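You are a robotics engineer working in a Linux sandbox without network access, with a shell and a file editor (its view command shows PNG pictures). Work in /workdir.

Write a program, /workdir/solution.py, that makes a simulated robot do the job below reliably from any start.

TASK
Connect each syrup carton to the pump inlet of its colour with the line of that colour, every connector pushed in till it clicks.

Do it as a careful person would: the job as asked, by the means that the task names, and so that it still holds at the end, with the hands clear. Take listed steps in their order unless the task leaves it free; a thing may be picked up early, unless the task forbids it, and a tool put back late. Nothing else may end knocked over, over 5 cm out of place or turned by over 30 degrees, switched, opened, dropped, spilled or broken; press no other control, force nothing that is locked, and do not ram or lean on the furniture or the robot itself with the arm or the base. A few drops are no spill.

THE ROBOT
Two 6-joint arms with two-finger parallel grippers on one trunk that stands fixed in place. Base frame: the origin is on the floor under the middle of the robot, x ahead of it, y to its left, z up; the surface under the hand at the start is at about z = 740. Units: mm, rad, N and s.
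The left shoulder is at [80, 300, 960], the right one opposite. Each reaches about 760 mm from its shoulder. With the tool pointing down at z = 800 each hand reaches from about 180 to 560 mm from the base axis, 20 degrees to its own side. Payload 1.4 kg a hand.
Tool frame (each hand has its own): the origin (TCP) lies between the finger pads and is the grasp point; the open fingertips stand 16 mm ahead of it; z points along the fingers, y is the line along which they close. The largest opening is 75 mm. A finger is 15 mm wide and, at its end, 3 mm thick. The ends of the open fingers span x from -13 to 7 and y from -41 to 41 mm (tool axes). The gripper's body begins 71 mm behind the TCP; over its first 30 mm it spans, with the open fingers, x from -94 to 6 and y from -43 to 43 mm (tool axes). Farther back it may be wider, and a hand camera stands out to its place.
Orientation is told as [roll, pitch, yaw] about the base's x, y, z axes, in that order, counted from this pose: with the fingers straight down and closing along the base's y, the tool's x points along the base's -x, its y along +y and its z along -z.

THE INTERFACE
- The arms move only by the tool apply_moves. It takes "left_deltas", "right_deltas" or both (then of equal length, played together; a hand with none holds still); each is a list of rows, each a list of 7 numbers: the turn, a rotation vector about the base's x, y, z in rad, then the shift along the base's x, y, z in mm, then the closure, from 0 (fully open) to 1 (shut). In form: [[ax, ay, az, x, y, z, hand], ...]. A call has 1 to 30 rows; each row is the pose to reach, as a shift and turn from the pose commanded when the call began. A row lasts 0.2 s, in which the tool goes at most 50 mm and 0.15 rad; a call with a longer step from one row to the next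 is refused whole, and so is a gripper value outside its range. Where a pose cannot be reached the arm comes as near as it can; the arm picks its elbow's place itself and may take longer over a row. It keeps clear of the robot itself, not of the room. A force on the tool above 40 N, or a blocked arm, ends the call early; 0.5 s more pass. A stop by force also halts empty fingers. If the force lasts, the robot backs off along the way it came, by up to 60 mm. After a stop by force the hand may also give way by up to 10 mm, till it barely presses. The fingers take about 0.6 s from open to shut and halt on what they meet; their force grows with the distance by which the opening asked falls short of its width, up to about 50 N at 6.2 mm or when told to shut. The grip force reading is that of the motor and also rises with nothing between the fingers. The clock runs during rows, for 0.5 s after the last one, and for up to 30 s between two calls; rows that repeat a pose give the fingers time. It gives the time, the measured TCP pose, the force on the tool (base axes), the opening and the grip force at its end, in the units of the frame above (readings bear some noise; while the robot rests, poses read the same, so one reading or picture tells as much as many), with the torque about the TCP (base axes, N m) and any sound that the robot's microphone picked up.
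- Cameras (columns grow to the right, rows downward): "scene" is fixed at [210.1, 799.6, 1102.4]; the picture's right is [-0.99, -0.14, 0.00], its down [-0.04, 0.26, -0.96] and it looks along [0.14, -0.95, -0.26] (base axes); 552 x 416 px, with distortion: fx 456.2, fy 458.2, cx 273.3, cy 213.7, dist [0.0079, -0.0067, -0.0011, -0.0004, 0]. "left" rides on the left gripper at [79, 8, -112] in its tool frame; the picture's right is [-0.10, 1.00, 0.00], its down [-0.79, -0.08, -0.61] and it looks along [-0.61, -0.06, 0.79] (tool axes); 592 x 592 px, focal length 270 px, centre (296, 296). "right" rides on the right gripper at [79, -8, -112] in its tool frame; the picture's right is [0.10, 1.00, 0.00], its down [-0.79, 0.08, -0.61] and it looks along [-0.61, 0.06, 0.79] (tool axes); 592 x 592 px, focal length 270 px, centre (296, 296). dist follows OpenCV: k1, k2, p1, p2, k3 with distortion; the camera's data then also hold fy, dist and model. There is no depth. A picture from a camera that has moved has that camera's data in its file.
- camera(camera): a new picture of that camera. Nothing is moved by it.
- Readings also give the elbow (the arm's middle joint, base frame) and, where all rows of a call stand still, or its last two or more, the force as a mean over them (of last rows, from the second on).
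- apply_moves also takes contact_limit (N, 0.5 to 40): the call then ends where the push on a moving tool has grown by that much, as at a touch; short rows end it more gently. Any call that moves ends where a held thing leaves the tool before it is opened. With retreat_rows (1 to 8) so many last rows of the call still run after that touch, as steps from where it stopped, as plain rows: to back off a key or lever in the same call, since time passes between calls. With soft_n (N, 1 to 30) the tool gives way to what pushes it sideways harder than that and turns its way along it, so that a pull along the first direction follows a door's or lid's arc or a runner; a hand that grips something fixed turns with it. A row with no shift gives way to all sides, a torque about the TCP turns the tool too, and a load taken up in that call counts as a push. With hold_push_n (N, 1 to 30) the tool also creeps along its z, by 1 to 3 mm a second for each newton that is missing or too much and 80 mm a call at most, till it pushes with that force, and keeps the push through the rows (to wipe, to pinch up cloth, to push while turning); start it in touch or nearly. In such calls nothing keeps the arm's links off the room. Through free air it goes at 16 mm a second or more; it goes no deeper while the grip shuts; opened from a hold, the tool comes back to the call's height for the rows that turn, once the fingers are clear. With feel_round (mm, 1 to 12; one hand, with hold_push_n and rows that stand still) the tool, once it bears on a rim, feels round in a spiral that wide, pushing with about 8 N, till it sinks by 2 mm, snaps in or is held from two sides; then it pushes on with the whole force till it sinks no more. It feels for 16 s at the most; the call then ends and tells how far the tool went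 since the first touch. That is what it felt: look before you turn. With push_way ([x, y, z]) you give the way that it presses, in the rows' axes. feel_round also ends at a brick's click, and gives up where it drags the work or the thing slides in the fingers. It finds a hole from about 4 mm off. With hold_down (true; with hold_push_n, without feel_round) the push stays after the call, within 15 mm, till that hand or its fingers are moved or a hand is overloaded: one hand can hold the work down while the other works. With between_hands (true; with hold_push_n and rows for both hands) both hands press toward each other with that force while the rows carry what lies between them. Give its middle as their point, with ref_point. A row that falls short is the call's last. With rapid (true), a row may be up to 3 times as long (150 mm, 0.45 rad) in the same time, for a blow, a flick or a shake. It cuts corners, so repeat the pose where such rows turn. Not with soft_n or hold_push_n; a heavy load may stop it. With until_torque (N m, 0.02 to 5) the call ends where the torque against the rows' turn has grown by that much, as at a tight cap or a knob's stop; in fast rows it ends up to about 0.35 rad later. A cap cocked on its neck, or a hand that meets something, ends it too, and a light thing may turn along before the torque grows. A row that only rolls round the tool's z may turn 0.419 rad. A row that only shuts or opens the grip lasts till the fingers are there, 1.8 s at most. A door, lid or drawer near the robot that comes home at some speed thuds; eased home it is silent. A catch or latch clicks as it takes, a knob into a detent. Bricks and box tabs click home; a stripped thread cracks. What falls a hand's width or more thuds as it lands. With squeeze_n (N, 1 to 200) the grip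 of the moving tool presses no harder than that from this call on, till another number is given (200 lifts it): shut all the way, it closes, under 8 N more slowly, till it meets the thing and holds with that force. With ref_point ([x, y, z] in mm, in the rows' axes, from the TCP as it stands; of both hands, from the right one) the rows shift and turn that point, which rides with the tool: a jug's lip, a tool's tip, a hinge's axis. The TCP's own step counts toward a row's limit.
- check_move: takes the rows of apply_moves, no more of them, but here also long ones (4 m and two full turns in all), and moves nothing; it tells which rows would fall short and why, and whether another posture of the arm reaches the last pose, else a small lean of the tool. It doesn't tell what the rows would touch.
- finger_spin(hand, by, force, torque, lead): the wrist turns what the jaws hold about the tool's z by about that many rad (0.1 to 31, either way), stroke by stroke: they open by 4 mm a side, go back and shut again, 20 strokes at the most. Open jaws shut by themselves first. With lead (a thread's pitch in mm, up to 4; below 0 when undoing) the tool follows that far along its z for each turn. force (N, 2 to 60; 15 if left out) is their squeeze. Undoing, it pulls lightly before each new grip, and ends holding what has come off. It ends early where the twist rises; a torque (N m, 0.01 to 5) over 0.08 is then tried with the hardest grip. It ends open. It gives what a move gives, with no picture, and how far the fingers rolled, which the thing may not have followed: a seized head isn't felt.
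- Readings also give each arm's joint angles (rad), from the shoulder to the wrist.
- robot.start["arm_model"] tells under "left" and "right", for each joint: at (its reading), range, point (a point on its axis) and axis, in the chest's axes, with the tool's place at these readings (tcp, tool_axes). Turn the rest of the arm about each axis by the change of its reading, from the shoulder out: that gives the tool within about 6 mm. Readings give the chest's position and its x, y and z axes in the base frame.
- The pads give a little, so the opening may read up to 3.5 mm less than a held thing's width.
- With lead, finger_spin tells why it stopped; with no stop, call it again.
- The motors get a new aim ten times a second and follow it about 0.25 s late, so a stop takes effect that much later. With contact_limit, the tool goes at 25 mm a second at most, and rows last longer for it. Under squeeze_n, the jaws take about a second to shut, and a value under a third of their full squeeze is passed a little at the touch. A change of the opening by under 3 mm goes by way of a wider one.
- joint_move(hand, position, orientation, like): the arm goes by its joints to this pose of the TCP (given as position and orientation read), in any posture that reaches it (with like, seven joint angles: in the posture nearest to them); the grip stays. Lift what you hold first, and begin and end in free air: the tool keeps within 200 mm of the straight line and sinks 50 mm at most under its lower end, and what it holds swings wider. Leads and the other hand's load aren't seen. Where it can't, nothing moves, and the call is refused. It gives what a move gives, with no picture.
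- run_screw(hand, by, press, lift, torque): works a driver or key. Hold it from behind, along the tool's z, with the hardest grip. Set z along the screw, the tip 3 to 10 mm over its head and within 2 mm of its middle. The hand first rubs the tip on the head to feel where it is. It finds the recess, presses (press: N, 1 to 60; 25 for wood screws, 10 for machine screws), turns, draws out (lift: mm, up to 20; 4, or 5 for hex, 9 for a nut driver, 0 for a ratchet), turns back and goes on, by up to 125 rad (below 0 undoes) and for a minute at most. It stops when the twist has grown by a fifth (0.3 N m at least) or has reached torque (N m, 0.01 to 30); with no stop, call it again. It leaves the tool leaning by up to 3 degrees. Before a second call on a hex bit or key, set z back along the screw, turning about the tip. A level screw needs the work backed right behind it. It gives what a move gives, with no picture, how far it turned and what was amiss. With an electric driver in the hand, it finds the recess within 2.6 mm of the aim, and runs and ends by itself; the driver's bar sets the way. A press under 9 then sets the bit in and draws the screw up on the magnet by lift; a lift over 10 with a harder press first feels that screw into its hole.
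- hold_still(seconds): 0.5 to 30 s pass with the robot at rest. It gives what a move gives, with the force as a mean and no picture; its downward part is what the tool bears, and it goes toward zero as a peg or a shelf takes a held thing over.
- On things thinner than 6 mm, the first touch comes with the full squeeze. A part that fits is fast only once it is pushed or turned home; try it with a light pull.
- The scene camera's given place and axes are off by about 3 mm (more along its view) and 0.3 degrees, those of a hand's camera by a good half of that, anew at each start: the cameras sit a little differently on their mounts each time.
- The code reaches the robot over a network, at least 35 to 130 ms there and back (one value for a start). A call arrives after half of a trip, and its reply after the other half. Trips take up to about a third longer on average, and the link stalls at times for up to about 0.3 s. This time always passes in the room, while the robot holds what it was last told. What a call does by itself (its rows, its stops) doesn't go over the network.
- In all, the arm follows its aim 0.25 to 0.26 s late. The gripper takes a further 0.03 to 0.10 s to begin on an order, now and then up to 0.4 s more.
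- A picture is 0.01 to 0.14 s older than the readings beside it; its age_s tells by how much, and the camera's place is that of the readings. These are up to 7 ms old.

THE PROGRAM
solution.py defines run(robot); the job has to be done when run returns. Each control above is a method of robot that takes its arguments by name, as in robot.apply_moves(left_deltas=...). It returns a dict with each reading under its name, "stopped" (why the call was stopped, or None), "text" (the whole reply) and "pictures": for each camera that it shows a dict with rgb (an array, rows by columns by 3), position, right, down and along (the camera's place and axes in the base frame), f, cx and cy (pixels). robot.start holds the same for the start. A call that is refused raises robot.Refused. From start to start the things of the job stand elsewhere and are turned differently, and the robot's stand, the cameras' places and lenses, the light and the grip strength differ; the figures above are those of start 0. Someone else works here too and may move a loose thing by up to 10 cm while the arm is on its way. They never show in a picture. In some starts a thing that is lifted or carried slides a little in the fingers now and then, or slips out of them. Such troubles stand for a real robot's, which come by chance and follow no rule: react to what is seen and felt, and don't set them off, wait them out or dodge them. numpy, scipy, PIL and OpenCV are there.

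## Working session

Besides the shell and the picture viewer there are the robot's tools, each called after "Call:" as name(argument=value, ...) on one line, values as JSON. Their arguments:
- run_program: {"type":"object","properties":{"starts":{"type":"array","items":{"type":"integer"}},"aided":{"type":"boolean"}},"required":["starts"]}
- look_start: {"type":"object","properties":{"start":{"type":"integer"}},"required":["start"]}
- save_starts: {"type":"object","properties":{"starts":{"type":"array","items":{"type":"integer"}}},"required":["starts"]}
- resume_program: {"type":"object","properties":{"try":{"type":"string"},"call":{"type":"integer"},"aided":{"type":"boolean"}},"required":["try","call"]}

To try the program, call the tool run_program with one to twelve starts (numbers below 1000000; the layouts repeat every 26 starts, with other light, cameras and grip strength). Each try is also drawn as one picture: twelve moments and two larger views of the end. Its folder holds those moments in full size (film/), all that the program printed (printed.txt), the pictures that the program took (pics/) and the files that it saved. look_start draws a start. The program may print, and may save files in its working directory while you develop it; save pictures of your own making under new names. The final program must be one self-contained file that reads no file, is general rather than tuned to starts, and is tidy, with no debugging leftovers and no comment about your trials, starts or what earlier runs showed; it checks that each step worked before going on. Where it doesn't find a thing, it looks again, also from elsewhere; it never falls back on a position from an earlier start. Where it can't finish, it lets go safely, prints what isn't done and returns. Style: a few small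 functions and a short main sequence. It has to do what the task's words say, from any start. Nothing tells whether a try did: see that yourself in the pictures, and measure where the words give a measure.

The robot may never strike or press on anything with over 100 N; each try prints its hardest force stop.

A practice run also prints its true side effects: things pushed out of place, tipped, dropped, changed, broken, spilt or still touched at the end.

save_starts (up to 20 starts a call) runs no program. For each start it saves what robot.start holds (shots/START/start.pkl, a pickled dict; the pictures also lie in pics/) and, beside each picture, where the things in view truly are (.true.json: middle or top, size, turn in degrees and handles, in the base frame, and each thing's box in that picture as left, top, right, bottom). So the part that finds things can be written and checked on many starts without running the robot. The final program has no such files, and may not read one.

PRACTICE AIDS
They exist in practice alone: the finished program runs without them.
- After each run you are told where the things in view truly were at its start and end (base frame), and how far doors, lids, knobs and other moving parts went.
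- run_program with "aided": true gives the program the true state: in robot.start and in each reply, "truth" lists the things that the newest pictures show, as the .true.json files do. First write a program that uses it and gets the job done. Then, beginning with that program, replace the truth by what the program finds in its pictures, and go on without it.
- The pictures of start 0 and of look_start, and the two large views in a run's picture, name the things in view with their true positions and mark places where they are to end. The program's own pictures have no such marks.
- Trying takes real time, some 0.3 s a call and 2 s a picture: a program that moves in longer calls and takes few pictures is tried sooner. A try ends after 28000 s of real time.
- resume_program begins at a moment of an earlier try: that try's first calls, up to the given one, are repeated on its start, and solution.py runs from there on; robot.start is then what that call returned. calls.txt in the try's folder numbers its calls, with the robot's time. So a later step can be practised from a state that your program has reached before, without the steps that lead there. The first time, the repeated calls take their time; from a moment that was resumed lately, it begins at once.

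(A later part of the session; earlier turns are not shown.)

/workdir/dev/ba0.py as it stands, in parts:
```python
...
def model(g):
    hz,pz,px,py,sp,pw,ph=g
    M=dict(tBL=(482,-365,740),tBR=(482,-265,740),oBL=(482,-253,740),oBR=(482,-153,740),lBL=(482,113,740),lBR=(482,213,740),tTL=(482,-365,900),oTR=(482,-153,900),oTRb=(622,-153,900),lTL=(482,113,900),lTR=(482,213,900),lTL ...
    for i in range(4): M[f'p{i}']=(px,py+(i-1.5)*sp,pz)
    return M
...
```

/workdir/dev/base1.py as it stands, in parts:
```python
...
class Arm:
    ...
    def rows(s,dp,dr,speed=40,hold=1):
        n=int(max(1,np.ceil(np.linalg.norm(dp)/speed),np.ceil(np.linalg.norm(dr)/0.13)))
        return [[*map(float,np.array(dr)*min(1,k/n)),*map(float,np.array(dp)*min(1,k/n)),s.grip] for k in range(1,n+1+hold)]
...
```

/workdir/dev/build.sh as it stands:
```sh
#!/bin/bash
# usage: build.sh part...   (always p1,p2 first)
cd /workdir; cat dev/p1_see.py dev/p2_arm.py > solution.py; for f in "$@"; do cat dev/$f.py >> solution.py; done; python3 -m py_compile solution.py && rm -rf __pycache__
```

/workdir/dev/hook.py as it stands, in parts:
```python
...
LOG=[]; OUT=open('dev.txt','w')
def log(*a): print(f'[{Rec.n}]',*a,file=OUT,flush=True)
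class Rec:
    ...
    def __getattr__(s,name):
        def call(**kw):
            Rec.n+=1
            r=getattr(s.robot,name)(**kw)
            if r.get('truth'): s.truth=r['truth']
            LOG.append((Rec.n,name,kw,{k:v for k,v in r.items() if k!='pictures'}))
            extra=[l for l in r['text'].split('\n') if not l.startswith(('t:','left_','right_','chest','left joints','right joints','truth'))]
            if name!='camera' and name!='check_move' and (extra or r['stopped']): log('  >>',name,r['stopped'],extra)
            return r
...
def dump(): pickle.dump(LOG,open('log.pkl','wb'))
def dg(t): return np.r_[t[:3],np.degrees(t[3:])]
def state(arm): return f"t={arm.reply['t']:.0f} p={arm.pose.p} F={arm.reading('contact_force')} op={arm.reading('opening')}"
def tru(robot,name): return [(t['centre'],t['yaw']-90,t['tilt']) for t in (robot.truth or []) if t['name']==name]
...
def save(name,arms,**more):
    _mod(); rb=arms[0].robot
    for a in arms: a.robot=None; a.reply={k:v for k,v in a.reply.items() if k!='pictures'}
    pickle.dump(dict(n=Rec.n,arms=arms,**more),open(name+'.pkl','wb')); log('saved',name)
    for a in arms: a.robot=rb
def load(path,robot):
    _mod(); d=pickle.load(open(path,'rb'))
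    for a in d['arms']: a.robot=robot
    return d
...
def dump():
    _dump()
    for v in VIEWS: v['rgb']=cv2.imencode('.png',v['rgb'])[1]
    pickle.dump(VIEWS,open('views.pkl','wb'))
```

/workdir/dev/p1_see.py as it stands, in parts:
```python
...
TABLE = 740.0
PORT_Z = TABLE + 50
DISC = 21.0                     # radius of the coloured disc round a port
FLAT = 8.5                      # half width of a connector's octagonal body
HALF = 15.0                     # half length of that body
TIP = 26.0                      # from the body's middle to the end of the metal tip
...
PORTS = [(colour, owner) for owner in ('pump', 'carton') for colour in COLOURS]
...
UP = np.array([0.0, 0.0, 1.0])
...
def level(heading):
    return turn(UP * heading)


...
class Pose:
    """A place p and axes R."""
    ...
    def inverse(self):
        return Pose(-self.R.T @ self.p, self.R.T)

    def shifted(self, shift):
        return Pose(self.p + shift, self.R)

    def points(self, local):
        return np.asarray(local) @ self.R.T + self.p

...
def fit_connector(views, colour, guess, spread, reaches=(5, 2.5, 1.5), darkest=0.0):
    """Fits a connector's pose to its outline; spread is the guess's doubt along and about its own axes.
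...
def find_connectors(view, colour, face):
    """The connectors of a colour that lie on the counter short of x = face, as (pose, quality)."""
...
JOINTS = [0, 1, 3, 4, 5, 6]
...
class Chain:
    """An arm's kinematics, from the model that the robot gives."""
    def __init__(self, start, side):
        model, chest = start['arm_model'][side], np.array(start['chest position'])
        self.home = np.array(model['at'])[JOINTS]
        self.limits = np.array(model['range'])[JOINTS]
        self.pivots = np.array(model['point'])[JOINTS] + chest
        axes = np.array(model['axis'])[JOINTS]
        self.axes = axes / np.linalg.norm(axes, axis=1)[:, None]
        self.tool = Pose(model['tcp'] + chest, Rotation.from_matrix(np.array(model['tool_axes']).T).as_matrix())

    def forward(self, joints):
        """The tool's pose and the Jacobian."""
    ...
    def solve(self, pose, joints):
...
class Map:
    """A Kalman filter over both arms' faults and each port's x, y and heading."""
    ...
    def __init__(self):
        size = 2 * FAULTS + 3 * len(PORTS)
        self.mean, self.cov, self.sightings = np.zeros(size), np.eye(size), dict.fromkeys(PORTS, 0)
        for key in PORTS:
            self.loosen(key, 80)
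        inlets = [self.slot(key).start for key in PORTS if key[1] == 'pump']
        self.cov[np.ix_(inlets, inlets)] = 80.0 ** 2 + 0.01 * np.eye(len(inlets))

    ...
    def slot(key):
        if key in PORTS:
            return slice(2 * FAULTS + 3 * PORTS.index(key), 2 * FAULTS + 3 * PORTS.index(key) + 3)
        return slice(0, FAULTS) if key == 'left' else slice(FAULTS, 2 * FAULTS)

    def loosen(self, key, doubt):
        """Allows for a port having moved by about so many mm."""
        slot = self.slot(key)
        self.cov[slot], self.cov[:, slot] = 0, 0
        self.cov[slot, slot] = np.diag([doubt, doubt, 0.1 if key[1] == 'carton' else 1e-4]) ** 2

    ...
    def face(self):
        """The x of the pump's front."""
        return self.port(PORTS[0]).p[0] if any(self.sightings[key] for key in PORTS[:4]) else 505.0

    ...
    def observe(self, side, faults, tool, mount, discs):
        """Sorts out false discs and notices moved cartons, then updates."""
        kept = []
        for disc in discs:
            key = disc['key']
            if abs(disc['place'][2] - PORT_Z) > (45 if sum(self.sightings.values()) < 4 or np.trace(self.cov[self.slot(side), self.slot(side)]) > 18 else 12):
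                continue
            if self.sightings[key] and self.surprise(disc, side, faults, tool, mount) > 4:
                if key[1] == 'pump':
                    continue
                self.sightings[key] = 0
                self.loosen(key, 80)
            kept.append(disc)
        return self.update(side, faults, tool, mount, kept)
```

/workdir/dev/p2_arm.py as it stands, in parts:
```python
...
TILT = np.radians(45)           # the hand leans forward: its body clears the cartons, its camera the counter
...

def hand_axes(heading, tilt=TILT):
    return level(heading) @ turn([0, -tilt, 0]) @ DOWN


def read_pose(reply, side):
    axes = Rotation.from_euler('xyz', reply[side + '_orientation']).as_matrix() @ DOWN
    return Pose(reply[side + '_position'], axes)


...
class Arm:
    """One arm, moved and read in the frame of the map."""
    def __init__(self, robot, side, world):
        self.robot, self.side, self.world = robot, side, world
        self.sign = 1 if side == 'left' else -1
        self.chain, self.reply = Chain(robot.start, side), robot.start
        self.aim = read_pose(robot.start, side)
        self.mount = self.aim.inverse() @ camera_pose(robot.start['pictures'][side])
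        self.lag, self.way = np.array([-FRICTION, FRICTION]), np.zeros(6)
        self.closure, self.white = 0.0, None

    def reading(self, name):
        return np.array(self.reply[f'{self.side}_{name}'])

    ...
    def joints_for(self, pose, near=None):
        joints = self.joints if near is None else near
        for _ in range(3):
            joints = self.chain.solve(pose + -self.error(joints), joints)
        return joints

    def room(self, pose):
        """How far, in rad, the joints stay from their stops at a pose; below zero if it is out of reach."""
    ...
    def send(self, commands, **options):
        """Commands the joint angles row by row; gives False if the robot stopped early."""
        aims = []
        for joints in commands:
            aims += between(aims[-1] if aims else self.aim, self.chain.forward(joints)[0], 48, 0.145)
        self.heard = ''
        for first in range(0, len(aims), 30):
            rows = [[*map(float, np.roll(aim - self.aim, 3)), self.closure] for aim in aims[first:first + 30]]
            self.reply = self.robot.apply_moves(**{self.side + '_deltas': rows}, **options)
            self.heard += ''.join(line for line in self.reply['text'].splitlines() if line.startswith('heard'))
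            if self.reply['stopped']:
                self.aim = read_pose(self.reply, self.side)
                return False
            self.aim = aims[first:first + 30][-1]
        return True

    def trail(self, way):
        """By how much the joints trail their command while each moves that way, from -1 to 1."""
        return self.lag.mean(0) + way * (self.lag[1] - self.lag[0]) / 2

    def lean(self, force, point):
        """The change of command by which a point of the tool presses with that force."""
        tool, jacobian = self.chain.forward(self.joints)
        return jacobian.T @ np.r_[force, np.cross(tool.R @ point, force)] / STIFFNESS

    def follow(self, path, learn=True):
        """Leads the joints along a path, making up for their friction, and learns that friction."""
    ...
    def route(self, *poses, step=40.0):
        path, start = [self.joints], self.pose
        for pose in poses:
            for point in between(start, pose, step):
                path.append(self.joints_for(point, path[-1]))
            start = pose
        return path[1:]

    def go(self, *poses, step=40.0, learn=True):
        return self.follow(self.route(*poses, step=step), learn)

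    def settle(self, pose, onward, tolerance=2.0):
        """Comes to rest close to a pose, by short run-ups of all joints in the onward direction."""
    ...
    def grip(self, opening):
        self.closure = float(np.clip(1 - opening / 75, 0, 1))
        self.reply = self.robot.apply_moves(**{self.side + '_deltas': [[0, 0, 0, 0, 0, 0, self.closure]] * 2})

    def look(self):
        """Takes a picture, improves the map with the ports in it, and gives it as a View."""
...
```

```bash
cd /workdir; python3 - <<'EOF'
import re
s=open('dev/p1_see.py').read()
s=s.replace("""        self.limits = np.array(model['range'])[JOINTS]
""","""        self.limits = np.array(model['range'])[JOINTS]
        self.limits[2, 0] = 0.45    # keeps the elbow bent
""")
s=s.replace("""dict.fromkeys(PORTS, 0)
""","""dict.fromkeys(PORTS, 0)
        self.plugged = set()
""")
s=s.replace("""        kept = []
        for disc in discs:
            key = disc['key']
            if abs(disc['place'][2] - PORT_Z) > (45 if sum(self.sightings.values()) < 4 or np.trace(self.cov[self.slot(side), self.slot(side)]) > 18 else 12):
                continue
""","""        kept, calibrated = [], np.trace(self.cov[self.slot(side), self.slot(side)]) < 18
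        for disc in discs:
            key = disc['key']
            if key in self.plugged or abs(disc['place'][2] - PORT_Z) > (12 if calibrated else 45):
                continue
""")
open('dev/p1_see.py','w').write(s)
s=open('dev/p2_arm.py').read()
s=s.replace("""        self.closure, self.white = 0.0, None
""","""        self.closure, self.white, self.heard = 0.0, None, ''
        self.held, self.colour = None, None     # pose in the tool's axes and colour of the connector in the hand
""")
s=s.replace("""            if self.reply['stopped']:
                self.aim = read_pose(self.reply, self.side)
                return False
            self.aim = aims[first:first + 30][-1]
""","""            self.aim = read_pose(self.reply, self.side) if self.reply['stopped'] else aims[first:first + 30][-1]
            if self.held and self.reading('opening') < 10:
                raise Setback(f'the {self.colour} connector slipped out of the {self.side} hand')
            if self.reply['stopped']:
                return False
""")
s=s.replace("""def hand_axes(""","""class Setback(Exception):
    \"\"\"A step did not work.\"\"\"


def hand_axes(""",1)
open('dev/p2_arm.py','w').write(s)
EOF
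cat > dev/p3_job.py <<'EOF'


# ---------------------------------------------------------------- looking about

GAP = 36.0                      # opening with which a connector is taken and let go
LOW = TABLE + 17.5              # height of the TCP when the leaning fingers touch the counter
CARRY = TABLE + 100
HAND = np.array([[x, side * y, z] for x, y, z in ((-13, 22, 16), (-94, 43, -71), (-94, 43, -101)) for side in (-1, 1)])
NEUTRAL = np.eye(3)


def front(world, y=None):
    """The x of the foremost face, near y or anywhere."""
    ports = [world.port(key) for key in PORTS[4:] if world.sightings[key]]
    return min([world.face()] + [port.p[0] - 50 * abs(np.sin(port.heading)) for port in ports
                                 if y is None or abs(port.p[1] - y) < 55])


def clearance(world, pose):
    """How far the hand stays from the cartons and the pump."""
    return min(front(world, y) - x for x, y, _ in pose.points(HAND))


def drawn_back(world, pose, height, margin=45):
    """The pose at a safe height and distance from the cartons and the pump."""
    reach = max(pose.points(HAND)[:, 0]) + margin - front(world)
    return pose.shifted([-max(reach, 0), 0, max(height - pose.p[2], 0)])


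def travel(arm, goal):
    """Moves the empty hand over the lines."""
    start = arm.pose
    if np.linalg.norm((goal - start)[:3]) > 15:
        stops = [drawn_back(arm.world, pose, TABLE + 130) for pose in (start, goal)]
        arm.go(*[stop for stop, end in zip(stops, (start, goal)) if np.linalg.norm(stop.p - end.p) > 5], goal)


def park(arm):
    travel(arm, Pose([300, arm.sign * 400, 1000], hand_axes(0, 0.3)))


def call_up(arms, arm):
    """Clears the way for one arm."""
    for other in arms:
        if other is not arm and not other.held:
            park(other)
    return arm


def survey(arms):
    """Finds the ports, and with them how each arm's readings are off."""
    world = arms[0].world
    for arm in arms:
        call_up(arms, arm)
        for x, y, z, heading, tilt in ((330, 230, 950, 0, 0.45), (350, -20, 880, 0.3, 0.65), (380, 150, 830, -0.3, TILT)):
            arm.go(Pose([x, arm.sign * y, z], hand_axes(arm.sign * heading, tilt)))
            arm.look()
    for y in (300, -300, 100, -100, 420, -420):
        if not all(world.sightings.values()):
            look_from(nearest(arms, y), 380, y, TABLE + 120, 0.65)
    log('ports', [(key, world.port(key).p[:2], round(np.degrees(world.port(key).heading)), world.sightings[key]) for key in PORTS])  #D


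def nearest(arms, y):
    """The free arm that is nearest to y, with the way cleared for it."""
    return call_up(arms, max((arm for arm in arms if not arm.held), key=lambda arm: arm.sign * y))


def look_from(arm, x, y, z=TABLE + 150, tilt=0.5):
    y = arm.sign * max(arm.sign * y, -150)
    heading = 0.5 * np.arctan2(y - arm.sign * 300, 500)
    travel(arm, Pose([np.clip(x, 300, front(arm.world) - 95), y, z], hand_axes(heading, tilt)))
    return arm.look()


def loose_ends(view, colour, world):
    found = sorted(find_connectors(view, colour, world.face()), key=lambda item: -item[1])
    log('  found', colour, [(c.p[:2], round(np.degrees(c.heading)), round(q, 2)) for c, q in found])  #D
    return [pose for pose, _ in found[:2 - sum(key[0] == colour for key in world.plugged)]]


def find_end(arms, key, y):
    """Finds the loose connector that is to go into a port, looking first about y."""
    world, colour = arms[0].world, key[0]
    wanted = 2 - sum(other[0] == colour for other in world.plugged)
    outward = np.sign(world.port(key).p[1] - world.port((colour, 'pump' if key[1] == 'carton' else 'carton')).p[1])
    best, x = [], 370
    for shift in (0, 0, -120, 120, -260, 260, -420, 420):
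        arm = nearest(arms, y + shift)
        view = look_from(arm, x, np.clip(y + shift, -450, 450))
        ends = loose_ends(view, colour, world)
        if ends:
            middle = np.mean([end.p for end in ends], 0)
            close = max(np.linalg.norm(end.p - view.pose.p) for end in ends) < 320
            best = ends if len(ends) >= len(best) else best
            if len(ends) == wanted and close:
                break
            if shift == 0:
                x, y = middle[0] - 20, middle[1]
    if not best:
        raise Setback(f'no loose {colour} connector was found')
    left = level(np.clip(np.median([end.heading for end in best]), -1, 1))[:, 1]
    return max(best, key=lambda end: outward * (end.p @ left))


# ---------------------------------------------------------------- handling a connector

def grasp_pose(connector, up=0.0, tilt=TILT):
    """The hand's pose that has the fingertips beside a connector lying on the counter."""
    ahead, below = 17 * np.sin(tilt), 16 * np.cos(tilt) + 7 * np.sin(tilt) + 1.2
    place = connector.p - level(connector.heading)[:, 0] * ahead
    return Pose([*place[:2], TABLE + below + up], hand_axes(connector.heading, tilt))


def presenting(arm, port, depth, held=None):
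    """The hand's pose that has the connector's tip so deep in a port."""
    return port @ Pose([depth - TIP, 0, 0], NEUTRAL) @ (held or arm.held).inverse()


def touch_down(arm, pose):
    path = arm.route(pose, step=8)
    arm.follow(path, learn=False)
    arm.send([path[-1] + arm.trail(arm.way) + arm.lean(-UP, np.array([7, 0, 16]))] * 2)


def pick(arm, connector, colour, tilt=TILT):
    """Takes a connector up from the counter."""
    arm.closure = 1 - GAP / 75
    travel(arm, grasp_pose(connector, 60, tilt))
    view = arm.look()
    log('  prefit', [(c.p, round(np.degrees(c.heading)), round(q, 2)) for c, q in [fit_connector([view], colour, connector, np.array([5, 5, 1.0, .1, .04, .15]))]], tru(arm.robot, colour + ' connector'))  #D
    arm.settle(grasp_pose(connector, 24, tilt), -UP, 3.0)
    touch_down(arm, grasp_pose(connector, -1, tilt))
    arm.grip(0)
    tool = arm.pose
    log('  shut', dg(tool - grasp_pose(connector, 0, tilt)), state(arm))  #D
    if not 13.5 < arm.reading('opening') < 19:
        arm.grip(GAP)
        arm.go(grasp_pose(connector, 60, tilt))
        raise Setback(f'the {colour} connector was not gripped')
    axes = level(np.arctan2(-tool.R[0, 1], tool.R[1, 1]))
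    place = tool.p + axes[:, 0] * ((connector.p - tool.p) @ axes[:, 0])
    arm.held, arm.colour = tool.inverse() @ Pose([*place[:2], TABLE + FLAT], axes), colour
    arm.go(tool.shifted(UP * 30), drawn_back(arm.world, tool, CARRY), step=20)
    arm.look()  #D


def let_go(arm):
    arm.held = None
    arm.grip(GAP)
    tool = arm.pose
    arm.go(tool.shifted(UP * 15 - 25 * tool.R[:, 2]), drawn_back(arm.world, tool, CARRY + 20), step=20)


def put_down(arm, x, y):
    """Lays the held connector on the counter, pointing at the ports."""
    tool = Pose([x, y, TABLE + FLAT], NEUTRAL) @ arm.held.inverse()
    arm.go(drawn_back(arm.world, arm.pose, CARRY), tool.shifted(UP * 70), tool.shifted(UP * 20), step=30)
    touch_down(arm, tool)
    let_go(arm)


def fetch(arms, key, y):
    """Picks up the connector for a port, with an arm that reaches both; lays it better first if none does."""
    world, port = arms[0].world, arms[0].world.port(key)
    free = sorted((arm for arm in arms if not arm.held), key=lambda arm: -arm.sign * port.p[1])
    for _ in range(4):
        connector = find_end(arms, key, y)
        y = connector.p[1]
        choices = [(arm, tilt) for tilt in (TILT, 0.5, 0.25, 0.0) for arm in free
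                   if clearance(world, grasp_pose(connector, 0, tilt)) > 6
                   and min(arm.room(grasp_pose(connector, up, tilt)) for up in (0, 60)) > 0.06]
        if not choices:
            raise Setback(f'the {key[0]} connector is out of reach')
        fit = [(arm, tilt) for arm, tilt in choices if tilt == TILT and arm.room(Pose(port.points([-20, 0, 9]), hand_axes(0))) > 0.15]
        arm, tilt = (fit or choices)[0]
        log('fetch', key, arm.side, tilt, bool(fit), connector.p, np.degrees(connector.heading))  #D
        pick(call_up(arms, arm), connector, key[0], tilt)
        if fit:
            return arm
        y += np.clip(port.p[1] - y, -60, 60) * (tilt == TILT)
        put_down(arm, front(world) - 105, y)
    raise Setback(f'the {key[0]} connector could not be laid within reach')


def sight_port(arm, key):
    """Carries the connector to its port and looks at that from beside it."""
    world = arm.world
    inward = np.sign(world.port((key[0], 'pump' if key[1] == 'carton' else 'carton')).p[1] - world.port(key).p[1])
    for side, up in ((40, 0), (-45, 0), (70, 30), (-70, 30)):
        pose = presenting(arm, world.port(key), -40).shifted([0, inward * side, 0])
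        arm.go(drawn_back(world, arm.pose, CARRY), drawn_back(world, pose, CARRY + up), step=25)
        if any(disc['key'] == key for disc in arm.look().discs):
            return
    raise Setback(f'the {key[0]} port of the {key[1]} was not seen')


def tip_in(arm, port):
    """The place of the held connector's tip in a port's axes."""
    return (port.inverse() @ arm.pose @ arm.held).points([TIP, 0, 0])


def feel_for_hole(arm, port):
    """Rubs the tip over the port in a widening spiral till it sinks in."""
    goal, tip = presenting(arm, port, 0), arm.held.points([TIP, 0, 0])
    middle = last = arm.joints_for(goal)
    across = np.array([arm.joints_for(goal.shifted(axis), middle) - middle for axis in port.R.T[1:]])
    arm.follow(arm.route(goal, step=2), learn=False)
    log('  at face', tip_in(arm, port))  #D
    for lap in range(6):
        commands = []
        for share in np.arange(1, 9) / 8:
            spoke = np.array([np.cos(2 * np.pi * share), np.sin(2 * np.pi * share)])
            joints = middle + (1 + 0.8 * (lap + share)) * spoke @ across
            arm.way, last = np.clip(arm.way + (joints - last) / 0.002, -1, 1), joints
            commands.append(joints + arm.trail(0.9 * arm.way) + arm.lean(port.R @ [5, -1.3 * spoke[1], 1.3 * spoke[0]], tip))
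        arm.send(commands)
        log('  lap', lap, tip_in(arm, port), arm.reading('contact_force'))  #D
        if tip_in(arm, port)[0] > 5:
            break


def press_home(arm, port):
    """Pushes ever harder along the port, following a carton that gives way; tells whether it clicked."""
    tip, force, clicked = arm.held.points([TIP, 0, 0]), 10, False
    for _ in range(14):
        depth = tip_in(arm, port)[0]
        joints = arm.joints_for(presenting(arm, port, depth + 2))
        went_on = arm.send([joints + arm.trail(0) + arm.lean(port.R[:, 0] * force, tip)] * 2)
        clicked = 'snap' in arm.heard or 'click' in arm.heard
        log('  push', force, tip_in(arm, port), dg(arm.pose - presenting(arm, port, 0))[3:], arm.reading('contact_force'), clicked)  #D
        if clicked or not went_on or force > 28:
            break
        if tip_in(arm, port)[0] < depth + 5:
            force += 5 if force < 20 else 3
    arm.send([arm.joints_for(presenting(arm, port, tip_in(arm, port)[0] - 3)) + arm.trail(0)] * 2)
    return clicked


def plug(arm, key):
    """Pushes the held connector into its port till it clicks, and lets go."""
    world = arm.world
    for _ in range(3):
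        sight_port(arm, key)
        arm.go(presenting(arm, world.port(key), -25), step=20)
        arm.look()
        port = world.port(key)
        log('  port', port.p, np.degrees(port.heading), (arm.pose @ arm.held).p, tru(arm.robot, key[0] + ' connector'))  #D
        arm.settle(presenting(arm, port, -7), port.R[:, 0])
        feel_for_hole(arm, port)
        if press_home(arm, port):
            world.plugged.add(key)
            let_go(arm)
            arm.look()  #D
            log('PLUGGED', key, arm.reply['t'], tru(arm.robot, key[0] + ' connector'))  #D
            return
        arm.look()  #D
        log('MISS', key, tru(arm.robot, key[0] + ' connector'))  #D
        arm.go(presenting(arm, port, -25), step=10, learn=False)
        if key[1] == 'carton':
            world.loosen(key, 20)
    put_down(arm, front(world) - 90, port.p[1])
    raise Setback(f'the {key[0]} connector did not click into the {key[1]}')


# ---------------------------------------------------------------- the job

def guess_y(world, key):
    """Where to begin looking for the connector for a port."""
    carton, pump = (world.port((key[0], owner)).p[1] for owner in ('carton', 'pump'))
    if any(other[0] == key[0] for other in world.plugged):
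        return carton + np.clip(pump - carton, -100, 100)
    middle = np.mean([world.port(other).p[1] for other in PORTS[:4]])
    return carton if abs(carton - middle) > 240 else middle - (carton - middle) / 2


def connect(arms, key, holder=None):
    """Plugs one port, beginning afresh after each setback."""
    world = arms[0].world
    for _ in range(4):
        if key in world.plugged:
            return
        try:
            arm, holder = holder or fetch(arms, key, guess_y(world, key)), None
            plug(arm, key)
        except Setback as setback:
            print(setback)
            log('SETBACK', setback)  #D
            for arm in arms:
                if arm.held and arm.reading('opening') < 10:
                    let_go(arm)


def swap(arms, lifted, dragged):
    """Two lines lie before each other's ports: one hangs in a hand while the other goes across."""
    world = arms[0].world
    arm = fetch(arms, lifted, guess_y(world, lifted))
    y, goal = arm.pose.p[1], world.port(lifted).p[1]
    hang = lambda x, y, z: Pose([x, y, z], hand_axes(0))
    arm.go(hang(400, y, 950), hang(400, arm.sign * max(arm.sign * y, 50), 1130), hang(420, goal + arm.sign * 90, 1130), step=25)
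    log('hang', state(arm))  #D
    connect(arms, dragged)
    call_up(arms, arm)
    x, side = front(world) - 110, -arm.sign
    arm.go(hang(x + 90, goal + side * 50, 1130), step=20)
    arm.go(hang(x + 90, goal + side * 50, 1070), hang(x + 60, goal + side * 30, 960), hang(x, goal, 860), step=25)
    connect(arms, lifted, arm)


def run(robot):
    robot = Rec(robot)  #D
    world = Map()
    arms = [Arm(robot, side, world) for side in ('left', 'right')]
    survey(arms)
    for colour in ('red', 'yellow'):
        connect(arms, (colour, 'carton'))
    save('s1', arms)  #D
    inner = [('orange', 'carton'), ('green', 'carton')]
    swap(arms, *(inner if world.port(inner[0]).p[1] + world.port(inner[1]).p[1] < 0 else inner[::-1]))
    save('s2', arms)  #D
    for colour in ('orange', 'green', 'yellow', 'red'):
        connect(arms, (colour, 'pump'))
    for arm in arms:
        park(arm)
    print('not done:', [key for key in PORTS if key not in world.plugged])
EOF
cat > dev/tail.py <<'EOF'
_run=run
def run(robot):
    try: _run(robot)
    except Exception:
        import traceback; log(traceback.format_exc()); raise
    finally: dump()
EOF
dev/build.sh hook p3_job tail
```

```text
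(no output)
```

Call:
run_program(starts=[0], aided=true)

```text
start 0: the program crashed; ended at 275 s after 213 calls; force stops 1, the hardest at 40 N; side effects: yellow line a is still touched; picture: runs/015_start0/film.png
truly, at the start (base frame, mm): red syrup line middle [322.0, 296.0, 744.0]; red connector middle [432.0, 268.0, 748.0], turned 54.0 degrees; red connector middle [382.0, 200.0, 748.0], turned 54.0 degrees; green syrup line middle [308.0, -74.0, 744.0]; green connector middle [421.0, -86.0, 748.0], turned 62.0 degrees; green connector middle [382.0, -161.0, 748.0], turned 62.0 degrees; orange syrup line middle [262.0, 85.0, 744.0]; orange connector middle [365.0, 36.0, 748.0], turned 86.0 degrees; orange connector middle [370.0, 120.0, 748.0], turned 86.0 degrees; yellow syrup line middle [257.0, -291.0, 744.0]; yellow connector middle [357.0, -345.0, 748.0], turned 83.0 degrees; yellow connector middle [367.0, -262.0, 748.0], turned 83.0 degrees; cranberry syrup carton middle [551.0, 278.0, 820.0], turned -91.0 degrees; orange syrup carton middle [552.0, -203.0, 820.0], turned -90.0 degrees; napkin caddy middle [417.0, 482.0, 758.0], turned -90.0 degrees; lime syrup carton middle [552.0, 163.0, 820.0], turned -90.0 degrees
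truly, at the end (base frame, mm): red syrup line middle [339.0, 244.0, 758.0]; red connector middle [468.0, 275.0, 790.0], turned 91.0 degrees; red connector middle [413.0, 159.0, 748.0], turned 68.0 degrees; green syrup line middle [307.0, -75.0, 744.0]; green connector middle [418.0, -89.0, 748.0], turned 62.0 degrees; green connector middle [382.0, -161.0, 748.0], turned 62.0 degrees; orange syrup line middle [237.0, -86.0, 746.0]; orange connector middle [348.0, -129.0, 749.0], turned 93.0 degrees; orange connector middle [336.0, -4.0, 754.0], turned 110.0 degrees; yellow syrup line middle [307.0, -356.0, 798.0]; yellow connector middle [421.0, -394.0, 872.0], turned 90.0 degrees; yellow connector middle [379.0, -240.0, 750.0], turned 138.0 degrees; tonic syrup carton middle [488.0, -310.0, 820.0], turned -93.0 degrees; valve piston middle [377.0, -522.0, 768.0], turned 90.0 degrees; valve piston middle [377.0, -577.0, 768.0], turned 90.0 degrees; valve sleeve middle [272.0, -522.0, 760.0], turned 90.0 degrees
the yellow port of the carton was not seen
the yellow connector is out of reach
the yellow connector is out of reach
the yellow connector is out of reach
Traceback (most recent call last):
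  File "solution.py", line 992, in run
    try: _run(robot)
         ~~~~^^^^^^^
  File "solution.py", line 983, in run
    swap(arms, *(inner if world.port(inner[0]).p[1] + world.port(inner[1]).p[1] < 0 else inner[::-1]))
    ~~~~^^^^^^^^^^^^^^^^^^^^^^^^^^^^^^^^^^^^^^^^^^^^^^^^^^^^^^^^^^^^^^^^^^^^^^^^^^^^^^^^^^^^^^^^^^^^^^
  File "solution.py", line 961, in swap
    arm = fetch(arms, lifted, guess_y(world, lifted))
  File "solution.py", line 847, in fetch
    raise Setback(f'the {key[0]} connector could not be laid within reach')
<run_path>.Setback: the orange connector could not be laid within reach
```

```bash
cd /workdir; grep -v settle runs/015_start0/dev.txt | cut -c1-220
```

```text
[14] ports [(('red', 'pump'), array([478.6,  14. ]), 0, 5), (('orange', 'pump'), array([478.5, -98.6]), 0, 6), (('yellow', 'pump'), array([478.7, -42.4]), 0, 5), (('green', 'pump'), array([478.6,  70.7]), 0, 6), (('red',
[17]   found red [(array([377., 207.]), -36, np.float64(0.98)), (array([426.2, 276.2]), -33, np.float64(0.85))]
[17] fetch ('red', 'carton') left 0.7853981633974483 True [426.2 276.2 747.9] -32.85874685454403
[19]   prefit [(array([427.5, 276.1, 747.2]), -37, np.float64(0.82))] [([432.0, 268.0, 748.0], -36.0, 90), ([382.0, 200.0, 748.0], -36.0, 90)]
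[25]   shut [-0.7 -0.1 -1.1 -0.   0.1 -0.5] t=36 p=[415.5 282.7 756.3] F=[ 0.4 -0.8  3.5] op=15.6
[31]   port [477.  286.8 790. ] -1.3452482470474734 [419.6 285.8 785.7] [([424.0, 278.0, 786.0], -2.0, 89), ([394.0, 177.0, 748.0], -10.0, 90)]
[34]   at face [ 0.2 -0.7 -0.6]
[35]   lap 0 [ 2.7 -0.1  1.3] [-1.6 -3.1 -4.7]
[36]   lap 1 [3.8 0.7 1.5] [-2.3 -2.1 -7.3]
[37]   lap 2 [3.5 0.7 0.7] [-2.7 -1.5 -6.2]
[38]   lap 3 [3.9 0.4 1.1] [-2.6 -2.4 -6.7]
[39]   lap 4 [4.4 0.5 1. ] [-4.7 -2.3 -7.2]
[40]   lap 5 [4.8 1.5 1.3] [-3.1 -2.7 -8.4]
[41]   push 10 [ 7.6 -1.6  1.3] [-0.8 -0.7 -0.7] [-13.9   2.6  -2.5] False
[42]   >> apply_moves stopped in row 2 (left hand): the arm was blocked; the commanded pose is now the measured one ['stops so far: 1', 'stopped in row 2 (left hand): the arm was blocked; the commanded pose is now the me
[42]   push 15 [ 8.3 -1.2 -0.2] [-0.6 -0.4 -0.7] [-0.4  0.5 -1.3] False
[43]   >> apply_moves None ['stops so far: 1']
[44] MISS ('red', 'carton') [([463.0, 280.0, 790.0], -2.0, 91), ([406.0, 165.0, 748.0], -23.0, 90)]
[45]   >> apply_moves None ['stops so far: 1']
[46]   >> apply_moves None ['stops so far: 1']
[48]   >> apply_moves None ['stops so far: 1']
[49]   port [479.2 285.9 790. ] 1.0459032940241737 [428.9 282.6 793. ] [([433.0, 276.0, 794.0], 1.0, 91), ([406.0, 162.0, 748.0], -12.0, 90)]
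[50]   >> apply_moves None ['stops so far: 1']
[51]   >> apply_moves None ['stops so far: 1']
[51]   at face [-0.8  0.3 -0.4]
[52]   >> apply_moves None ['stops so far: 1']
[52]   lap 0 [3.7 1.2 1.4] [-4.2 -2.8 -7.4]
[53]   >> apply_moves None ['stops so far: 1']
[53]   lap 1 [3.7 1.2 1.3] [-3.2 -1.9 -7.3]
[54]   >> apply_moves None ['stops so far: 1']
[54]   lap 2 [4.  1.3 0.9] [-5.  -1.4 -4.5]
[55]   >> apply_moves None ['stops so far: 1']
[55]   lap 3 [6.3 1.4 1.3] [-0.3 -2.9 -7. ]
[56]   >> apply_moves None ['stops so far: 1']
[56]   push 10 [ 7.6 -0.   1.1] [-0.2 -0.5 -0.4] [-14.4   0.9   0.2] False
[57]   >> apply_moves None ['stops so far: 1']
[57]   push 15 [10.   1.1  2.4] [-0.1 -0.9 -0.2] [-18.7   1.1  -2.1] False
[58]   >> apply_moves stopped in row 2 (left hand): the arm was blocked (hand on something outside); the commanded pose is now the measured one ['heard: snap', 'stops so far: 2', 'stopped in row 2 (left hand): the arm wa
[58]   push 20 [13.2 -1.4  0.9] [-0.2 -0.7 -0.4] [-2.5 -0.9 -0.1] True
[59]   >> apply_moves None ['stops so far: 2']
[60]   >> apply_moves None ['stops so far: 2']
[61]   >> apply_moves None ['stops so far: 2']
[62] PLUGGED ('red', 'carton') 90.0 [([468.0, 275.0, 790.0], 1.0, 91), ([413.0, 159.0, 748.0], -22.0, 90)]
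[63]   >> apply_moves None ['stops so far: 2']
[64]   >> apply_moves None ['stops so far: 2']
[65]   found yellow [(array([ 350.8, -340.6]), -7, np.float64(1.0)), (array([ 360.6, -257.2]), -6, np.float64(0.58))]
[65] fetch ('yellow', 'carton') right 0.7853981633974483 True [ 350.8 -340.6  747.6] -7.275635933811194
[66]   >> apply_moves None ['stops so far: 2']
[67]   prefit [(array([ 352.7, -341.6,  746.4]), -7, np.float64(1.0))] [([357.0, -345.0, 748.0], -7.0, 90), ([367.0, -262.0, 748.0], -7.0, 90)]
[68]   >> apply_moves None ['stops so far: 2']
[69]   >> apply_moves None ['stops so far: 2']
[70]   >> apply_moves None ['stops so far: 2']
[71]   >> apply_moves None ['stops so far: 2']
[71]   shut [-1.  -0.3 -3.1  0.   0.2 -0.1] t=103 p=[ 337.9 -339.3  754.4] F=[2.6 1.4 4.7] op=15.6
[72]   >> apply_moves None ['stops so far: 2']
[74]   >> apply_moves None ['stops so far: 2']
[76]   >> apply_moves None ['stops so far: 2']
[77]   port [ 474.8 -311.3  790. ] -0.027986661500586308 [ 425.7 -304.1  789.9] [([431.0, -307.0, 790.0], 0.0, 90), ([409.0, -220.0, 748.0], 3.0, 90)]
[78]   >> apply_moves None ['stops so far: 2']
[79]   >> apply_moves None ['stops so far: 2']
[80]   >> apply_moves None ['stops so far: 2']
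[81]   >> apply_moves None ['stops so far: 2']
[81]   at face [ 1.  -1.3  2.5]
[82]   >> apply_moves None ['stops so far: 2']
[82]   lap 0 [ 2.9 -1.7  3.5] [-8.5 -2.4 -2.5]
[83]   >> apply_moves None ['stops so far: 2']
[83]   lap 1 [ 2.8 -0.6  2.6] [-2.4 -1.7 -3. ]
[84]   >> apply_moves None ['stops so far: 2']
[84]   lap 2 [5.3 1.6 2. ] [-4.1 -3.1 -5.5]
[85]   >> apply_moves None ['stops so far: 2']
[85]   push 10 [ 9.7 -0.2  3.1] [ 0.1 -1.5 -0.1] [-13.6  -0.3  -2.5] False
[86]   >> apply_moves None ['stops so far: 2']
[86]   push 15 [14.7  0.5  3.6] [-0.  -1.6  0.1] [-21.9  -0.7   1.2] False
[87]   >> apply_moves None ['stops so far: 2']
[87]   push 15 [16.3  0.5  4. ] [-0.  -1.7  0.1] [-30.6  -0.5   4.1] False
[88]   >> apply_moves stopped in row 2 (right hand): the force on the tool passed its limit at 40 N (the readings are from after the stop); the commanded pose is now the measured one ['stops so far: 3, the hardest at 40 
[88]   push 20 [12.8  0.7  1.2] [ 0.2 -1.   0.2] [-2.   1.3 -1.1] False
[89]   >> apply_moves None ['stops so far: 3, the hardest at 40 N']
[90] MISS ('yellow', 'carton') [([466.0, -315.0, 790.0], 0.0, 91), ([418.0, -206.0, 749.0], 17.0, 90)]
[91]   >> apply_moves None ['stops so far: 3, the hardest at 40 N']
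[92]   >> apply_moves None ['stops so far: 3, the hardest at 40 N']
[94]   >> apply_moves None ['stops so far: 3, the hardest at 40 N']
[96]   >> apply_moves None ['stops so far: 3, the hardest at 40 N']
[98]   >> apply_moves None ['stops so far: 3, the hardest at 40 N']
[99] SETBACK the yellow port of the carton was not seen
[100]   >> apply_moves None ['stops so far: 3, the hardest at 40 N']
[101]   found yellow [(array([ 373.4, -236.5]), 45, np.float64(1.0)), (array([ 456.3, -375.5]), -54, np.float64(0.67))]
[102]   found yellow [(array([ 373.5, -236. ]), 45, np.float64(1.0)), (array([ 455.1, -373.4]), -51, np.float64(0.55))]
[103]   found yellow [(array([ 373.4, -236. ]), 45, np.float64(1.0)), (array([ 455.4, -374. ]), -54, np.float64(0.65))]
[104]   found yellow [(array([ 373.5, -236.1]), 44, np.float64(1.0)), (array([ 454.6, -373.1]), -52, np.float64(0.58))]
[105]   found yellow [(array([ 373.4, -236. ]), 45, np.float64(0.97)), (array([ 454.6, -373.1]), -50, np.float64(0.55))]
[106]   >> apply_moves None ['stops so far: 3, the hardest at 40 N']
[107]   found yellow [(array([ 373.7, -238.4]), 48, np.float64(0.86)), (array([ 459.6, -409.7]), -62, np.float64(0.69))]
[108]   >> apply_moves None ['stops so far: 3, the hardest at 40 N']
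[109]   found yellow [(array([ 374.1, -236.5]), 45, np.float64(1.0)), (array([ 464. , -374.3]), -94, np.float64(0.62))]
[110]   >> apply_moves None ['stops so far: 3, the hardest at 40 N']
[111]   found yellow []
[111] SETBACK the yellow connector is out of reach
[112]   >> apply_moves None ['stops so far: 3, the hardest at 40 N']
[113]   found yellow [(array([ 373.9, -236.6]), 45, np.float64(1.0)), (array([ 459.7, -378.3]), -50, np.float64(0.56))]
[114]   found yellow [(array([ 373.9, -237. ]), 45, np.float64(1.0)), (array([ 468.7, -377.2]), -92, np.float64(0.63))]
[115]   found yellow [(array([ 373.9, -236.8]), 45, np.float64(1.0)), (array([ 468.5, -376.8]), -93, np.float64(0.67))]
[116]   found yellow [(array([ 373.8, -236.8]), 46, np.float64(1.0)), (array([ 460. , -378.7]), -49, np.float64(0.56))]
[117]   found yellow [(array([ 373.9, -236.7]), 46, np.float64(1.0)), (array([ 467.7, -376.6]), -91, np.float64(0.59))]
[118]   >> apply_moves None ['stops so far: 3, the hardest at 40 N']
[119]   found yellow [(array([ 373.8, -238.3]), 48, np.float64(0.94)), (array([ 463.1, -412.8]), -61, np.float64(0.67)), (array([ 446.3, -361. ]), 120, np.float64(0.53))]
[120]   >> apply_moves None ['stops so far: 3, the hardest at 40 N']
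[121]   found yellow [(array([ 374.2, -236.4]), 45, np.float64(1.0)), (array([ 456.8, -376.1]), -49, np.float64(0.55))]
[122]   >> apply_moves None ['stops so far: 3, the hardest at 40 N']
[123]   found yellow []
[123] SETBACK the yellow connector is out of reach
[124]   >> apply_moves None ['stops so far: 3, the hardest at 40 N']
[125]   found yellow [(array([ 374.1, -236.5]), 46, np.float64(1.0)), (array([ 459.2, -380.2]), 144, np.float64(0.53))]
[126]   found yellow [(array([ 374.2, -236.7]), 45, np.float64(1.0)), (array([ 461. , -380.4]), -41, np.float64(0.53))]
[127]   found yellow [(array([ 374.3, -236.7]), 46, np.float64(1.0))]
[128]   found yellow [(array([ 374.2, -236.6]), 46, np.float64(1.0))]
[129]   found yellow [(array([ 374.2, -236.5]), 46, np.float64(1.0)), (array([ 460.7, -378.9]), -46, np.float64(0.56))]
[130]   >> apply_moves None ['stops so far: 3, the hardest at 40 N']
[131]   found yellow [(array([ 374., -238.]), 48, np.float64(0.91)), (array([ 461.5, -412.3]), -61, np.float64(0.75))]
[132]   >> apply_moves None ['stops so far: 3, the hardest at 40 N']
[133]   found yellow [(array([ 374.2, -236.3]), 44, np.float64(1.0)), (array([ 455.5, -375.6]), -51, np.float64(0.55))]
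[134]   >> apply_moves None ['stops so far: 3, the hardest at 40 N']
[135]   found yellow []
[135] SETBACK the yellow connector is out of reach
[135] saved s1
[136]   >> apply_moves None ['stops so far: 3, the hardest at 40 N']
[137]   found orange [(array([357.6,  40.9]), -4, np.float64(1.0)), (array([363.3, 125.7]), -4, np.float64(0.98))]
[137] fetch ('orange', 'carton') left 0.7853981633974483 False [357.6  40.9 748.2] -3.8992167271023592
[138]   >> apply_moves None ['stops so far: 3, the hardest at 40 N']
[139]   prefit [(array([357.7,  40.7, 748.1]), -5, np.float64(0.39))] [([365.0, 36.0, 748.0], -4.0, 90), ([370.0, 120.0, 748.0], -4.0, 90)]
[140]   >> apply_moves None ['stops so far: 3, the hardest at 40 N']
[141]   >> apply_moves None ['stops so far: 3, the hardest at 40 N']
[142]   >> apply_moves None ['stops so far: 3, the hardest at 40 N']
[143]   >> apply_moves None ['stops so far: 3, the hardest at 40 N']
[144]   >> apply_moves None ['stops so far: 3, the hardest at 40 N']
[144]   shut [-0.7  1.7 -2.2  0.3 -0.7  0.5] t=187 p=[345.   43.4 755.2] F=[0.4 1.2 5.8] op=15.6
[145]   >> apply_moves None ['stops so far: 3, the hardest at 40 N']
[147]   >> apply_moves None ['stops so far: 3, the hardest at 40 N']
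[148]   >> apply_moves None ['stops so far: 3, the hardest at 40 N']
[149]   >> apply_moves None ['stops so far: 3, the hardest at 40 N']
[150]   >> apply_moves None ['stops so far: 3, the hardest at 40 N']
[151]   >> apply_moves None ['stops so far: 3, the hardest at 40 N']
[152]   >> apply_moves None ['stops so far: 3, the hardest at 40 N']
[153]   found orange [(array([381.5,  -0.2]), 4, np.float64(0.92))]
[154]   >> apply_moves None ['stops so far: 3, the hardest at 40 N']
[155]   found orange [(array([364.7, 118.8]), 21, np.float64(0.98)), (array([384.3,   6.9]), 7, np.float64(0.92))]
[155] fetch ('orange', 'carton') left 0.7853981633974483 False [384.3   6.9 748.4] 6.878378055931242
[156]   >> apply_moves None ['stops so far: 3, the hardest at 40 N']
[157]   prefit [(array([384.3,   6.9, 748.4]), 7, 0.0)] [([392.0, 12.0, 749.0], 10.0, 87), ([371.0, 113.0, 748.0], 20.0, 90)]
[158]   >> apply_moves None ['stops so far: 3, the hardest at 40 N']
[159]   >> apply_moves None ['stops so far: 3, the hardest at 40 N']
[160]   >> apply_moves None ['stops so far: 3, the hardest at 40 N']
[161]   >> apply_moves None ['stops so far: 3, the hardest at 40 N']
[162]   >> apply_moves None ['stops so far: 3, the hardest at 40 N']
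[162]   shut [-0.8  2.5 -2.2  0.5 -0.2  0.2] t=210 p=[371.6   7.9 755.3] F=[ 1.2 -0.4  4.5] op=15.6
[163]   >> apply_moves None ['stops so far: 3, the hardest at 40 N']
[165]   >> apply_moves None ['stops so far: 3, the hardest at 40 N']
[166]   >> apply_moves None ['stops so far: 3, the hardest at 40 N']
[167]   >> apply_moves None ['stops so far: 3, the hardest at 40 N']
[168]   >> apply_moves None ['stops so far: 3, the hardest at 40 N']
[169]   >> apply_moves None ['stops so far: 3, the hardest at 40 N']
[170]   >> apply_moves None ['stops so far: 3, the hardest at 40 N']
[171]   found orange [(array([378. , -53.2]), -5, np.float64(0.66))]
[172]   >> apply_moves None ['stops so far: 3, the hardest at 40 N']
[173]   found orange [(array([376. , -53.4]), -3, np.float64(0.95))]
[174]   >> apply_moves None ['stops so far: 3, the hardest at 40 N']
[175]   found orange [(array([376., -50.]), -4, np.float64(0.74))]
[176]   >> apply_moves None ['stops so far: 3, the hardest at 40 N']
[177]   found orange [(array([361.5, 104.3]), 28, np.float64(1.0)), (array([375.7, -55.7]), -4, np.float64(0.83))]
[177] fetch ('orange', 'carton') left 0.7853981633974483 False [375.7 -55.7 749.4] -4.023599474401507
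[178]   >> apply_moves None ['stops so far: 3, the hardest at 40 N']
[179]   prefit [(array([380.3, -52.8, 749.6]), -4, np.float64(0.82))] [([379.0, -57.0, 754.0], -5.0, 89), ([368.0, 99.0, 748.0], 28.0, 90)]
[180]   >> apply_moves None ['stops so far: 3, the hardest at 40 N']
[181]   >> apply_moves None ['stops so far: 3, the hardest at 40 N']
[182]   >> apply_moves None ['stops so far: 3, the hardest at 40 N']
[183]   >> apply_moves None ['stops so far: 3, the hardest at 40 N']
[184]   >> apply_moves None ['stops so far: 3, the hardest at 40 N']
[184]   shut [ 0.1 -1.8 -1.1 -0.3 -0.6  0.2] t=238 p=[363.8 -56.7 756.4] F=[-2.2  5.5  2.8] op=15.6
[185]   >> apply_moves None ['stops so far: 3, the hardest at 40 N']
[187]   >> apply_moves None ['stops so far: 3, the hardest at 40 N']
[188]   >> apply_moves None ['stops so far: 3, the hardest at 40 N']
[189]   >> apply_moves None ['stops so far: 3, the hardest at 40 N']
[190]   >> apply_moves None ['stops so far: 3, the hardest at 40 N']
[191]   >> apply_moves None ['stops so far: 3, the hardest at 40 N']
[192]   >> apply_moves None ['stops so far: 3, the hardest at 40 N']
[193]   found orange [(array([ 365.5, -116.9]), -2, np.float64(0.97))]
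[194]   >> apply_moves None ['stops so far: 3, the hardest at 40 N']
[195]   found orange [(array([ 365.2, -117.2]), -1, np.float64(0.9))]
[196]   >> apply_moves None ['stops so far: 3, the hardest at 40 N']
[197]   found orange [(array([ 365.2, -116.5]), -2, np.float64(0.97))]
[198]   >> apply_moves None ['stops so far: 3, the hardest at 40 N']
[199]   found orange [(array([ 365., -118.]), -1, np.float64(0.97)), (array([346.2,  36.2]), 29, np.float64(0.9))]
[199] fetch ('orange', 'carton') left 0.7853981633974483 False [ 365.  -118.   748.7] -1.1945137624229558
[200]   >> apply_moves None ['stops so far: 3, the hardest at 40 N']
[201]   prefit [(array([ 366. , -117.1,  748.4]), -2, np.float64(0.89))] [([371.0, -122.0, 749.0], -2.0, 88), ([353.0, 31.0, 748.0], 29.0, 90)]
[202]   >> apply_moves None ['stops so far: 3, the hardest at 40 N']
[203]   >> apply_moves None ['stops so far: 3, the hardest at 40 N']
[204]   >> apply_moves None ['stops so far: 3, the hardest at 40 N']
[205]   >> apply_moves None ['stops so far: 3, the hardest at 40 N']
[206]   >> apply_moves None ['stops so far: 3, the hardest at 40 N']
[206]   shut [ 0.7  1.8 -2.6  0.6  0.1 -0.4] t=264 p=[ 353.7 -115.9  754.9] F=[-0.7  0.2  4.4] op=15.6
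[207]   >> apply_moves None ['stops so far: 3, the hardest at 40 N']
[209]   >> apply_moves None ["left hand out of reach, approached as far as the arm can: row 3 (row 3: the arm would meet the robot's body; short by 27.0 mm and 0.017 rad)", 'stops so far: 3, the hardest at 40 N']
[210]   >> apply_moves None ["left hand out of reach, approached as far as the arm can: row 14 (row 14: the arm would meet the robot's body; short by 7.0 mm and 0.0 rad)", 'stops so far: 3, the hardest at 40 N']
[211]   >> apply_moves None ["left hand out of reach, approached as far as the arm can: row 1 (row 1: the arm would meet the robot's body; short by 7.0 mm and 0.017 rad)", 'stops so far: 3, the hardest at 40 N']
[212]   >> apply_moves None ['stops so far: 3, the hardest at 40 N']
[213]   >> apply_moves None ['stops so far: 3, the hardest at 40 N']
[213] Traceback (most recent call last):
  File "solution.py", line 992, in run
    try: _run(robot)
         ~~~~^^^^^^^
  File "solution.py", line 983, in run
    swap(arms, *(inner if world.port(inner[0]).p[1] + world.port(inner[1]).p[1] < 0 else inner[::-1]))
    ~~~~^^^^^^^^^^^^^^^^^^^^^^^^^^^^^^^^^^^^^^^^^^^^^^^^^^^^^^^^^^^^^^^^^^^^^^^^^^^^^^^^^^^^^^^^^^^^^^
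  File "solution.py", line 961, in swap
    arm = fetch(arms, lifted, guess_y(world, lifted))
  File "solution.py", line 847, in fetch
    raise Setback(f'the {key[0]} connector could not be laid within reach')
<run_path>.Setback: the orange connector could not be laid within reach
```

```bash
cd /workdir
sed -i "s/'right joints','truth'))\]/'right joints','truth','stops so far','stopped in'))]/" dev/hook.py
cat > dev/t10.py <<'EOF'
import sys,pickle; exec(open('dev/p1_see.py').read()); exec(open('dev/p2_arm.py').read())
np.set_printoptions(precision=1,suppress=True,linewidth=220)
L=pickle.load(open(f'runs/{sys.argv[1]}/log.pkl','rb')); st=L[0][3]; want=[int(x) for x in sys.argv[2:]]
aim={s:read_pose(st,s) for s in('left','right')}; ch={s:Chain(st,s) for s in aim}; prev=st
for n,name,kw,r in L[1:]:
    if name!='apply_moves': continue
    s='left' if 'left_deltas' in kw else 'right'; rows=np.array(kw[s+'_deltas']); q=np.array(prev[s+'_joint angles'])[JOINTS]
    if n in want:
        print(n,s,'q',q*100,'t',r['t'],[l[:90] for l in r['text'].split('\n') if l.startswith(('heard','stopped'))],r[s+'_contact_force'])
        for row in rows[[0,-1]]:
            a=aim[s]+np.roll(row[:6],3); d=a-ch[s].forward(q)[0]; print('    ',len(rows),'dq',(ch[s].solve(a,q)-q)*1e3,'lag',np.linalg.norm(d[:3]).round(),np.linalg.norm(d[3:]).round(2))
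    aim[s]=read_pose(r,s) if r['stopped'] else aim[s]+np.roll(rows[-1][:6],3); prev=r
EOF
python3 dev/t10.py 015_start0 41 42 56 57 58 85 86 87 88
```

```text
41 left q [  3.1  31.8 249.1 -49.2 155.3   5.4] t 61.7 [] [-13.9, 2.6, -2.5]
     2 dq [  20.9  -12.3  -77.  -178.6   42.8   18.1] lag 86.0 0.27
     2 dq [  20.9  -12.3  -77.  -178.6   42.8   18.1] lag 86.0 0.27
42 left q [  4.2  32.5 247.8 -48.5 156.2   6.3] t 63.3 ['stopped in row 2 (left hand): the arm was blocked; the commanded pose is now the measured '] [-0.4, 0.5, -1.3]
     2 dq [   8.6  -22.2 -101.5 -282.2   37.7    9.2] lag 127.0 0.41
     2 dq [   8.6  -22.2 -101.5 -282.2   37.7    9.2] lag 127.0 0.41
56 left q [  5.9  32.6 247.7 -48.5 161.6  10.3] t 83.5 [] [-14.4, 0.9, 0.2]
     2 dq [   1.2   -8.3  -80.8 -169.6   21.3    7.2] lag 84.0 0.26
     2 dq [   1.2   -8.3  -80.8 -169.6   21.3    7.2] lag 84.0 0.26
57 left q [  6.3  33.  246.6 -47.3 161.8  10.5] t 84.5 [] [-18.7, 1.1, -2.1]
     2 dq [  -5.1  -19.  -101.2 -281.2   25.1    5.2] lag 125.0 0.4
     2 dq [  -5.1  -19.  -101.2 -281.2   25.1    5.2] lag 125.0 0.4
58 left q [  6.1  33.2 246.1 -47.6 162.   10.5] t 86.1 ['heard: snap', 'stopped in row 2 (left hand): the arm was blocked (hand on something outside); the command'] [-2.5, -0.9, -0.1]
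     2 dq [  -5.2  -24.4 -131.9 -373.1   26.8    5.2] lag 164.0 0.53
     2 dq [  -5.2  -24.4 -131.9 -373.1   26.8    5.2] lag 164.0 0.53
85 right q [ -0.9  32.5 249.1 -51.5 160.4  -8.6] t 123.4 [] [-13.6, -0.3, -2.5]
     2 dq [  -3.4  -12.   -90.4 -141.6   -6.8  -12.6] lag 83.0 0.24
     2 dq [  -3.4  -12.   -90.4 -141.6   -6.8  -12.6] lag 83.0 0.24
86 right q [ -1.4  33.3 247.7 -51.5 160.2  -8.9] t 124.5 [] [-21.9, -0.7, 1.2]
     2 dq [   2.9  -18.3 -120.5 -230.8   -9.7   -9.6] lag 122.0 0.37
     2 dq [   2.9  -18.3 -120.5 -230.8   -9.7   -9.6] lag 122.0 0.37
87 right q [ -1.2  34.4 245.7 -50.8 160.2  -9.1] t 125.5 [] [-30.6, -0.5, 4.1]
     2 dq [   1.1  -16.3 -121.7 -228.9   -9.    -7.4] lag 122.0 0.37
     2 dq [   1.1  -16.3 -121.7 -228.9   -9.    -7.4] lag 122.0 0.37
88 right q [ -1.2  34.7 245.2 -50.8 160.2  -9.1] t 126.8 ['stopped in row 2 (right hand): the force on the tool passed its limit at 40 N (the reading'] [-2.0, 1.3, -1.1]
     2 dq [   2.   -25.1 -148.6 -322.9  -13.1   -7.6] lag 160.0 0.5
     2 dq [   2.   -25.1 -148.6 -322.9  -13.1   -7.6] lag 160.0 0.5
```

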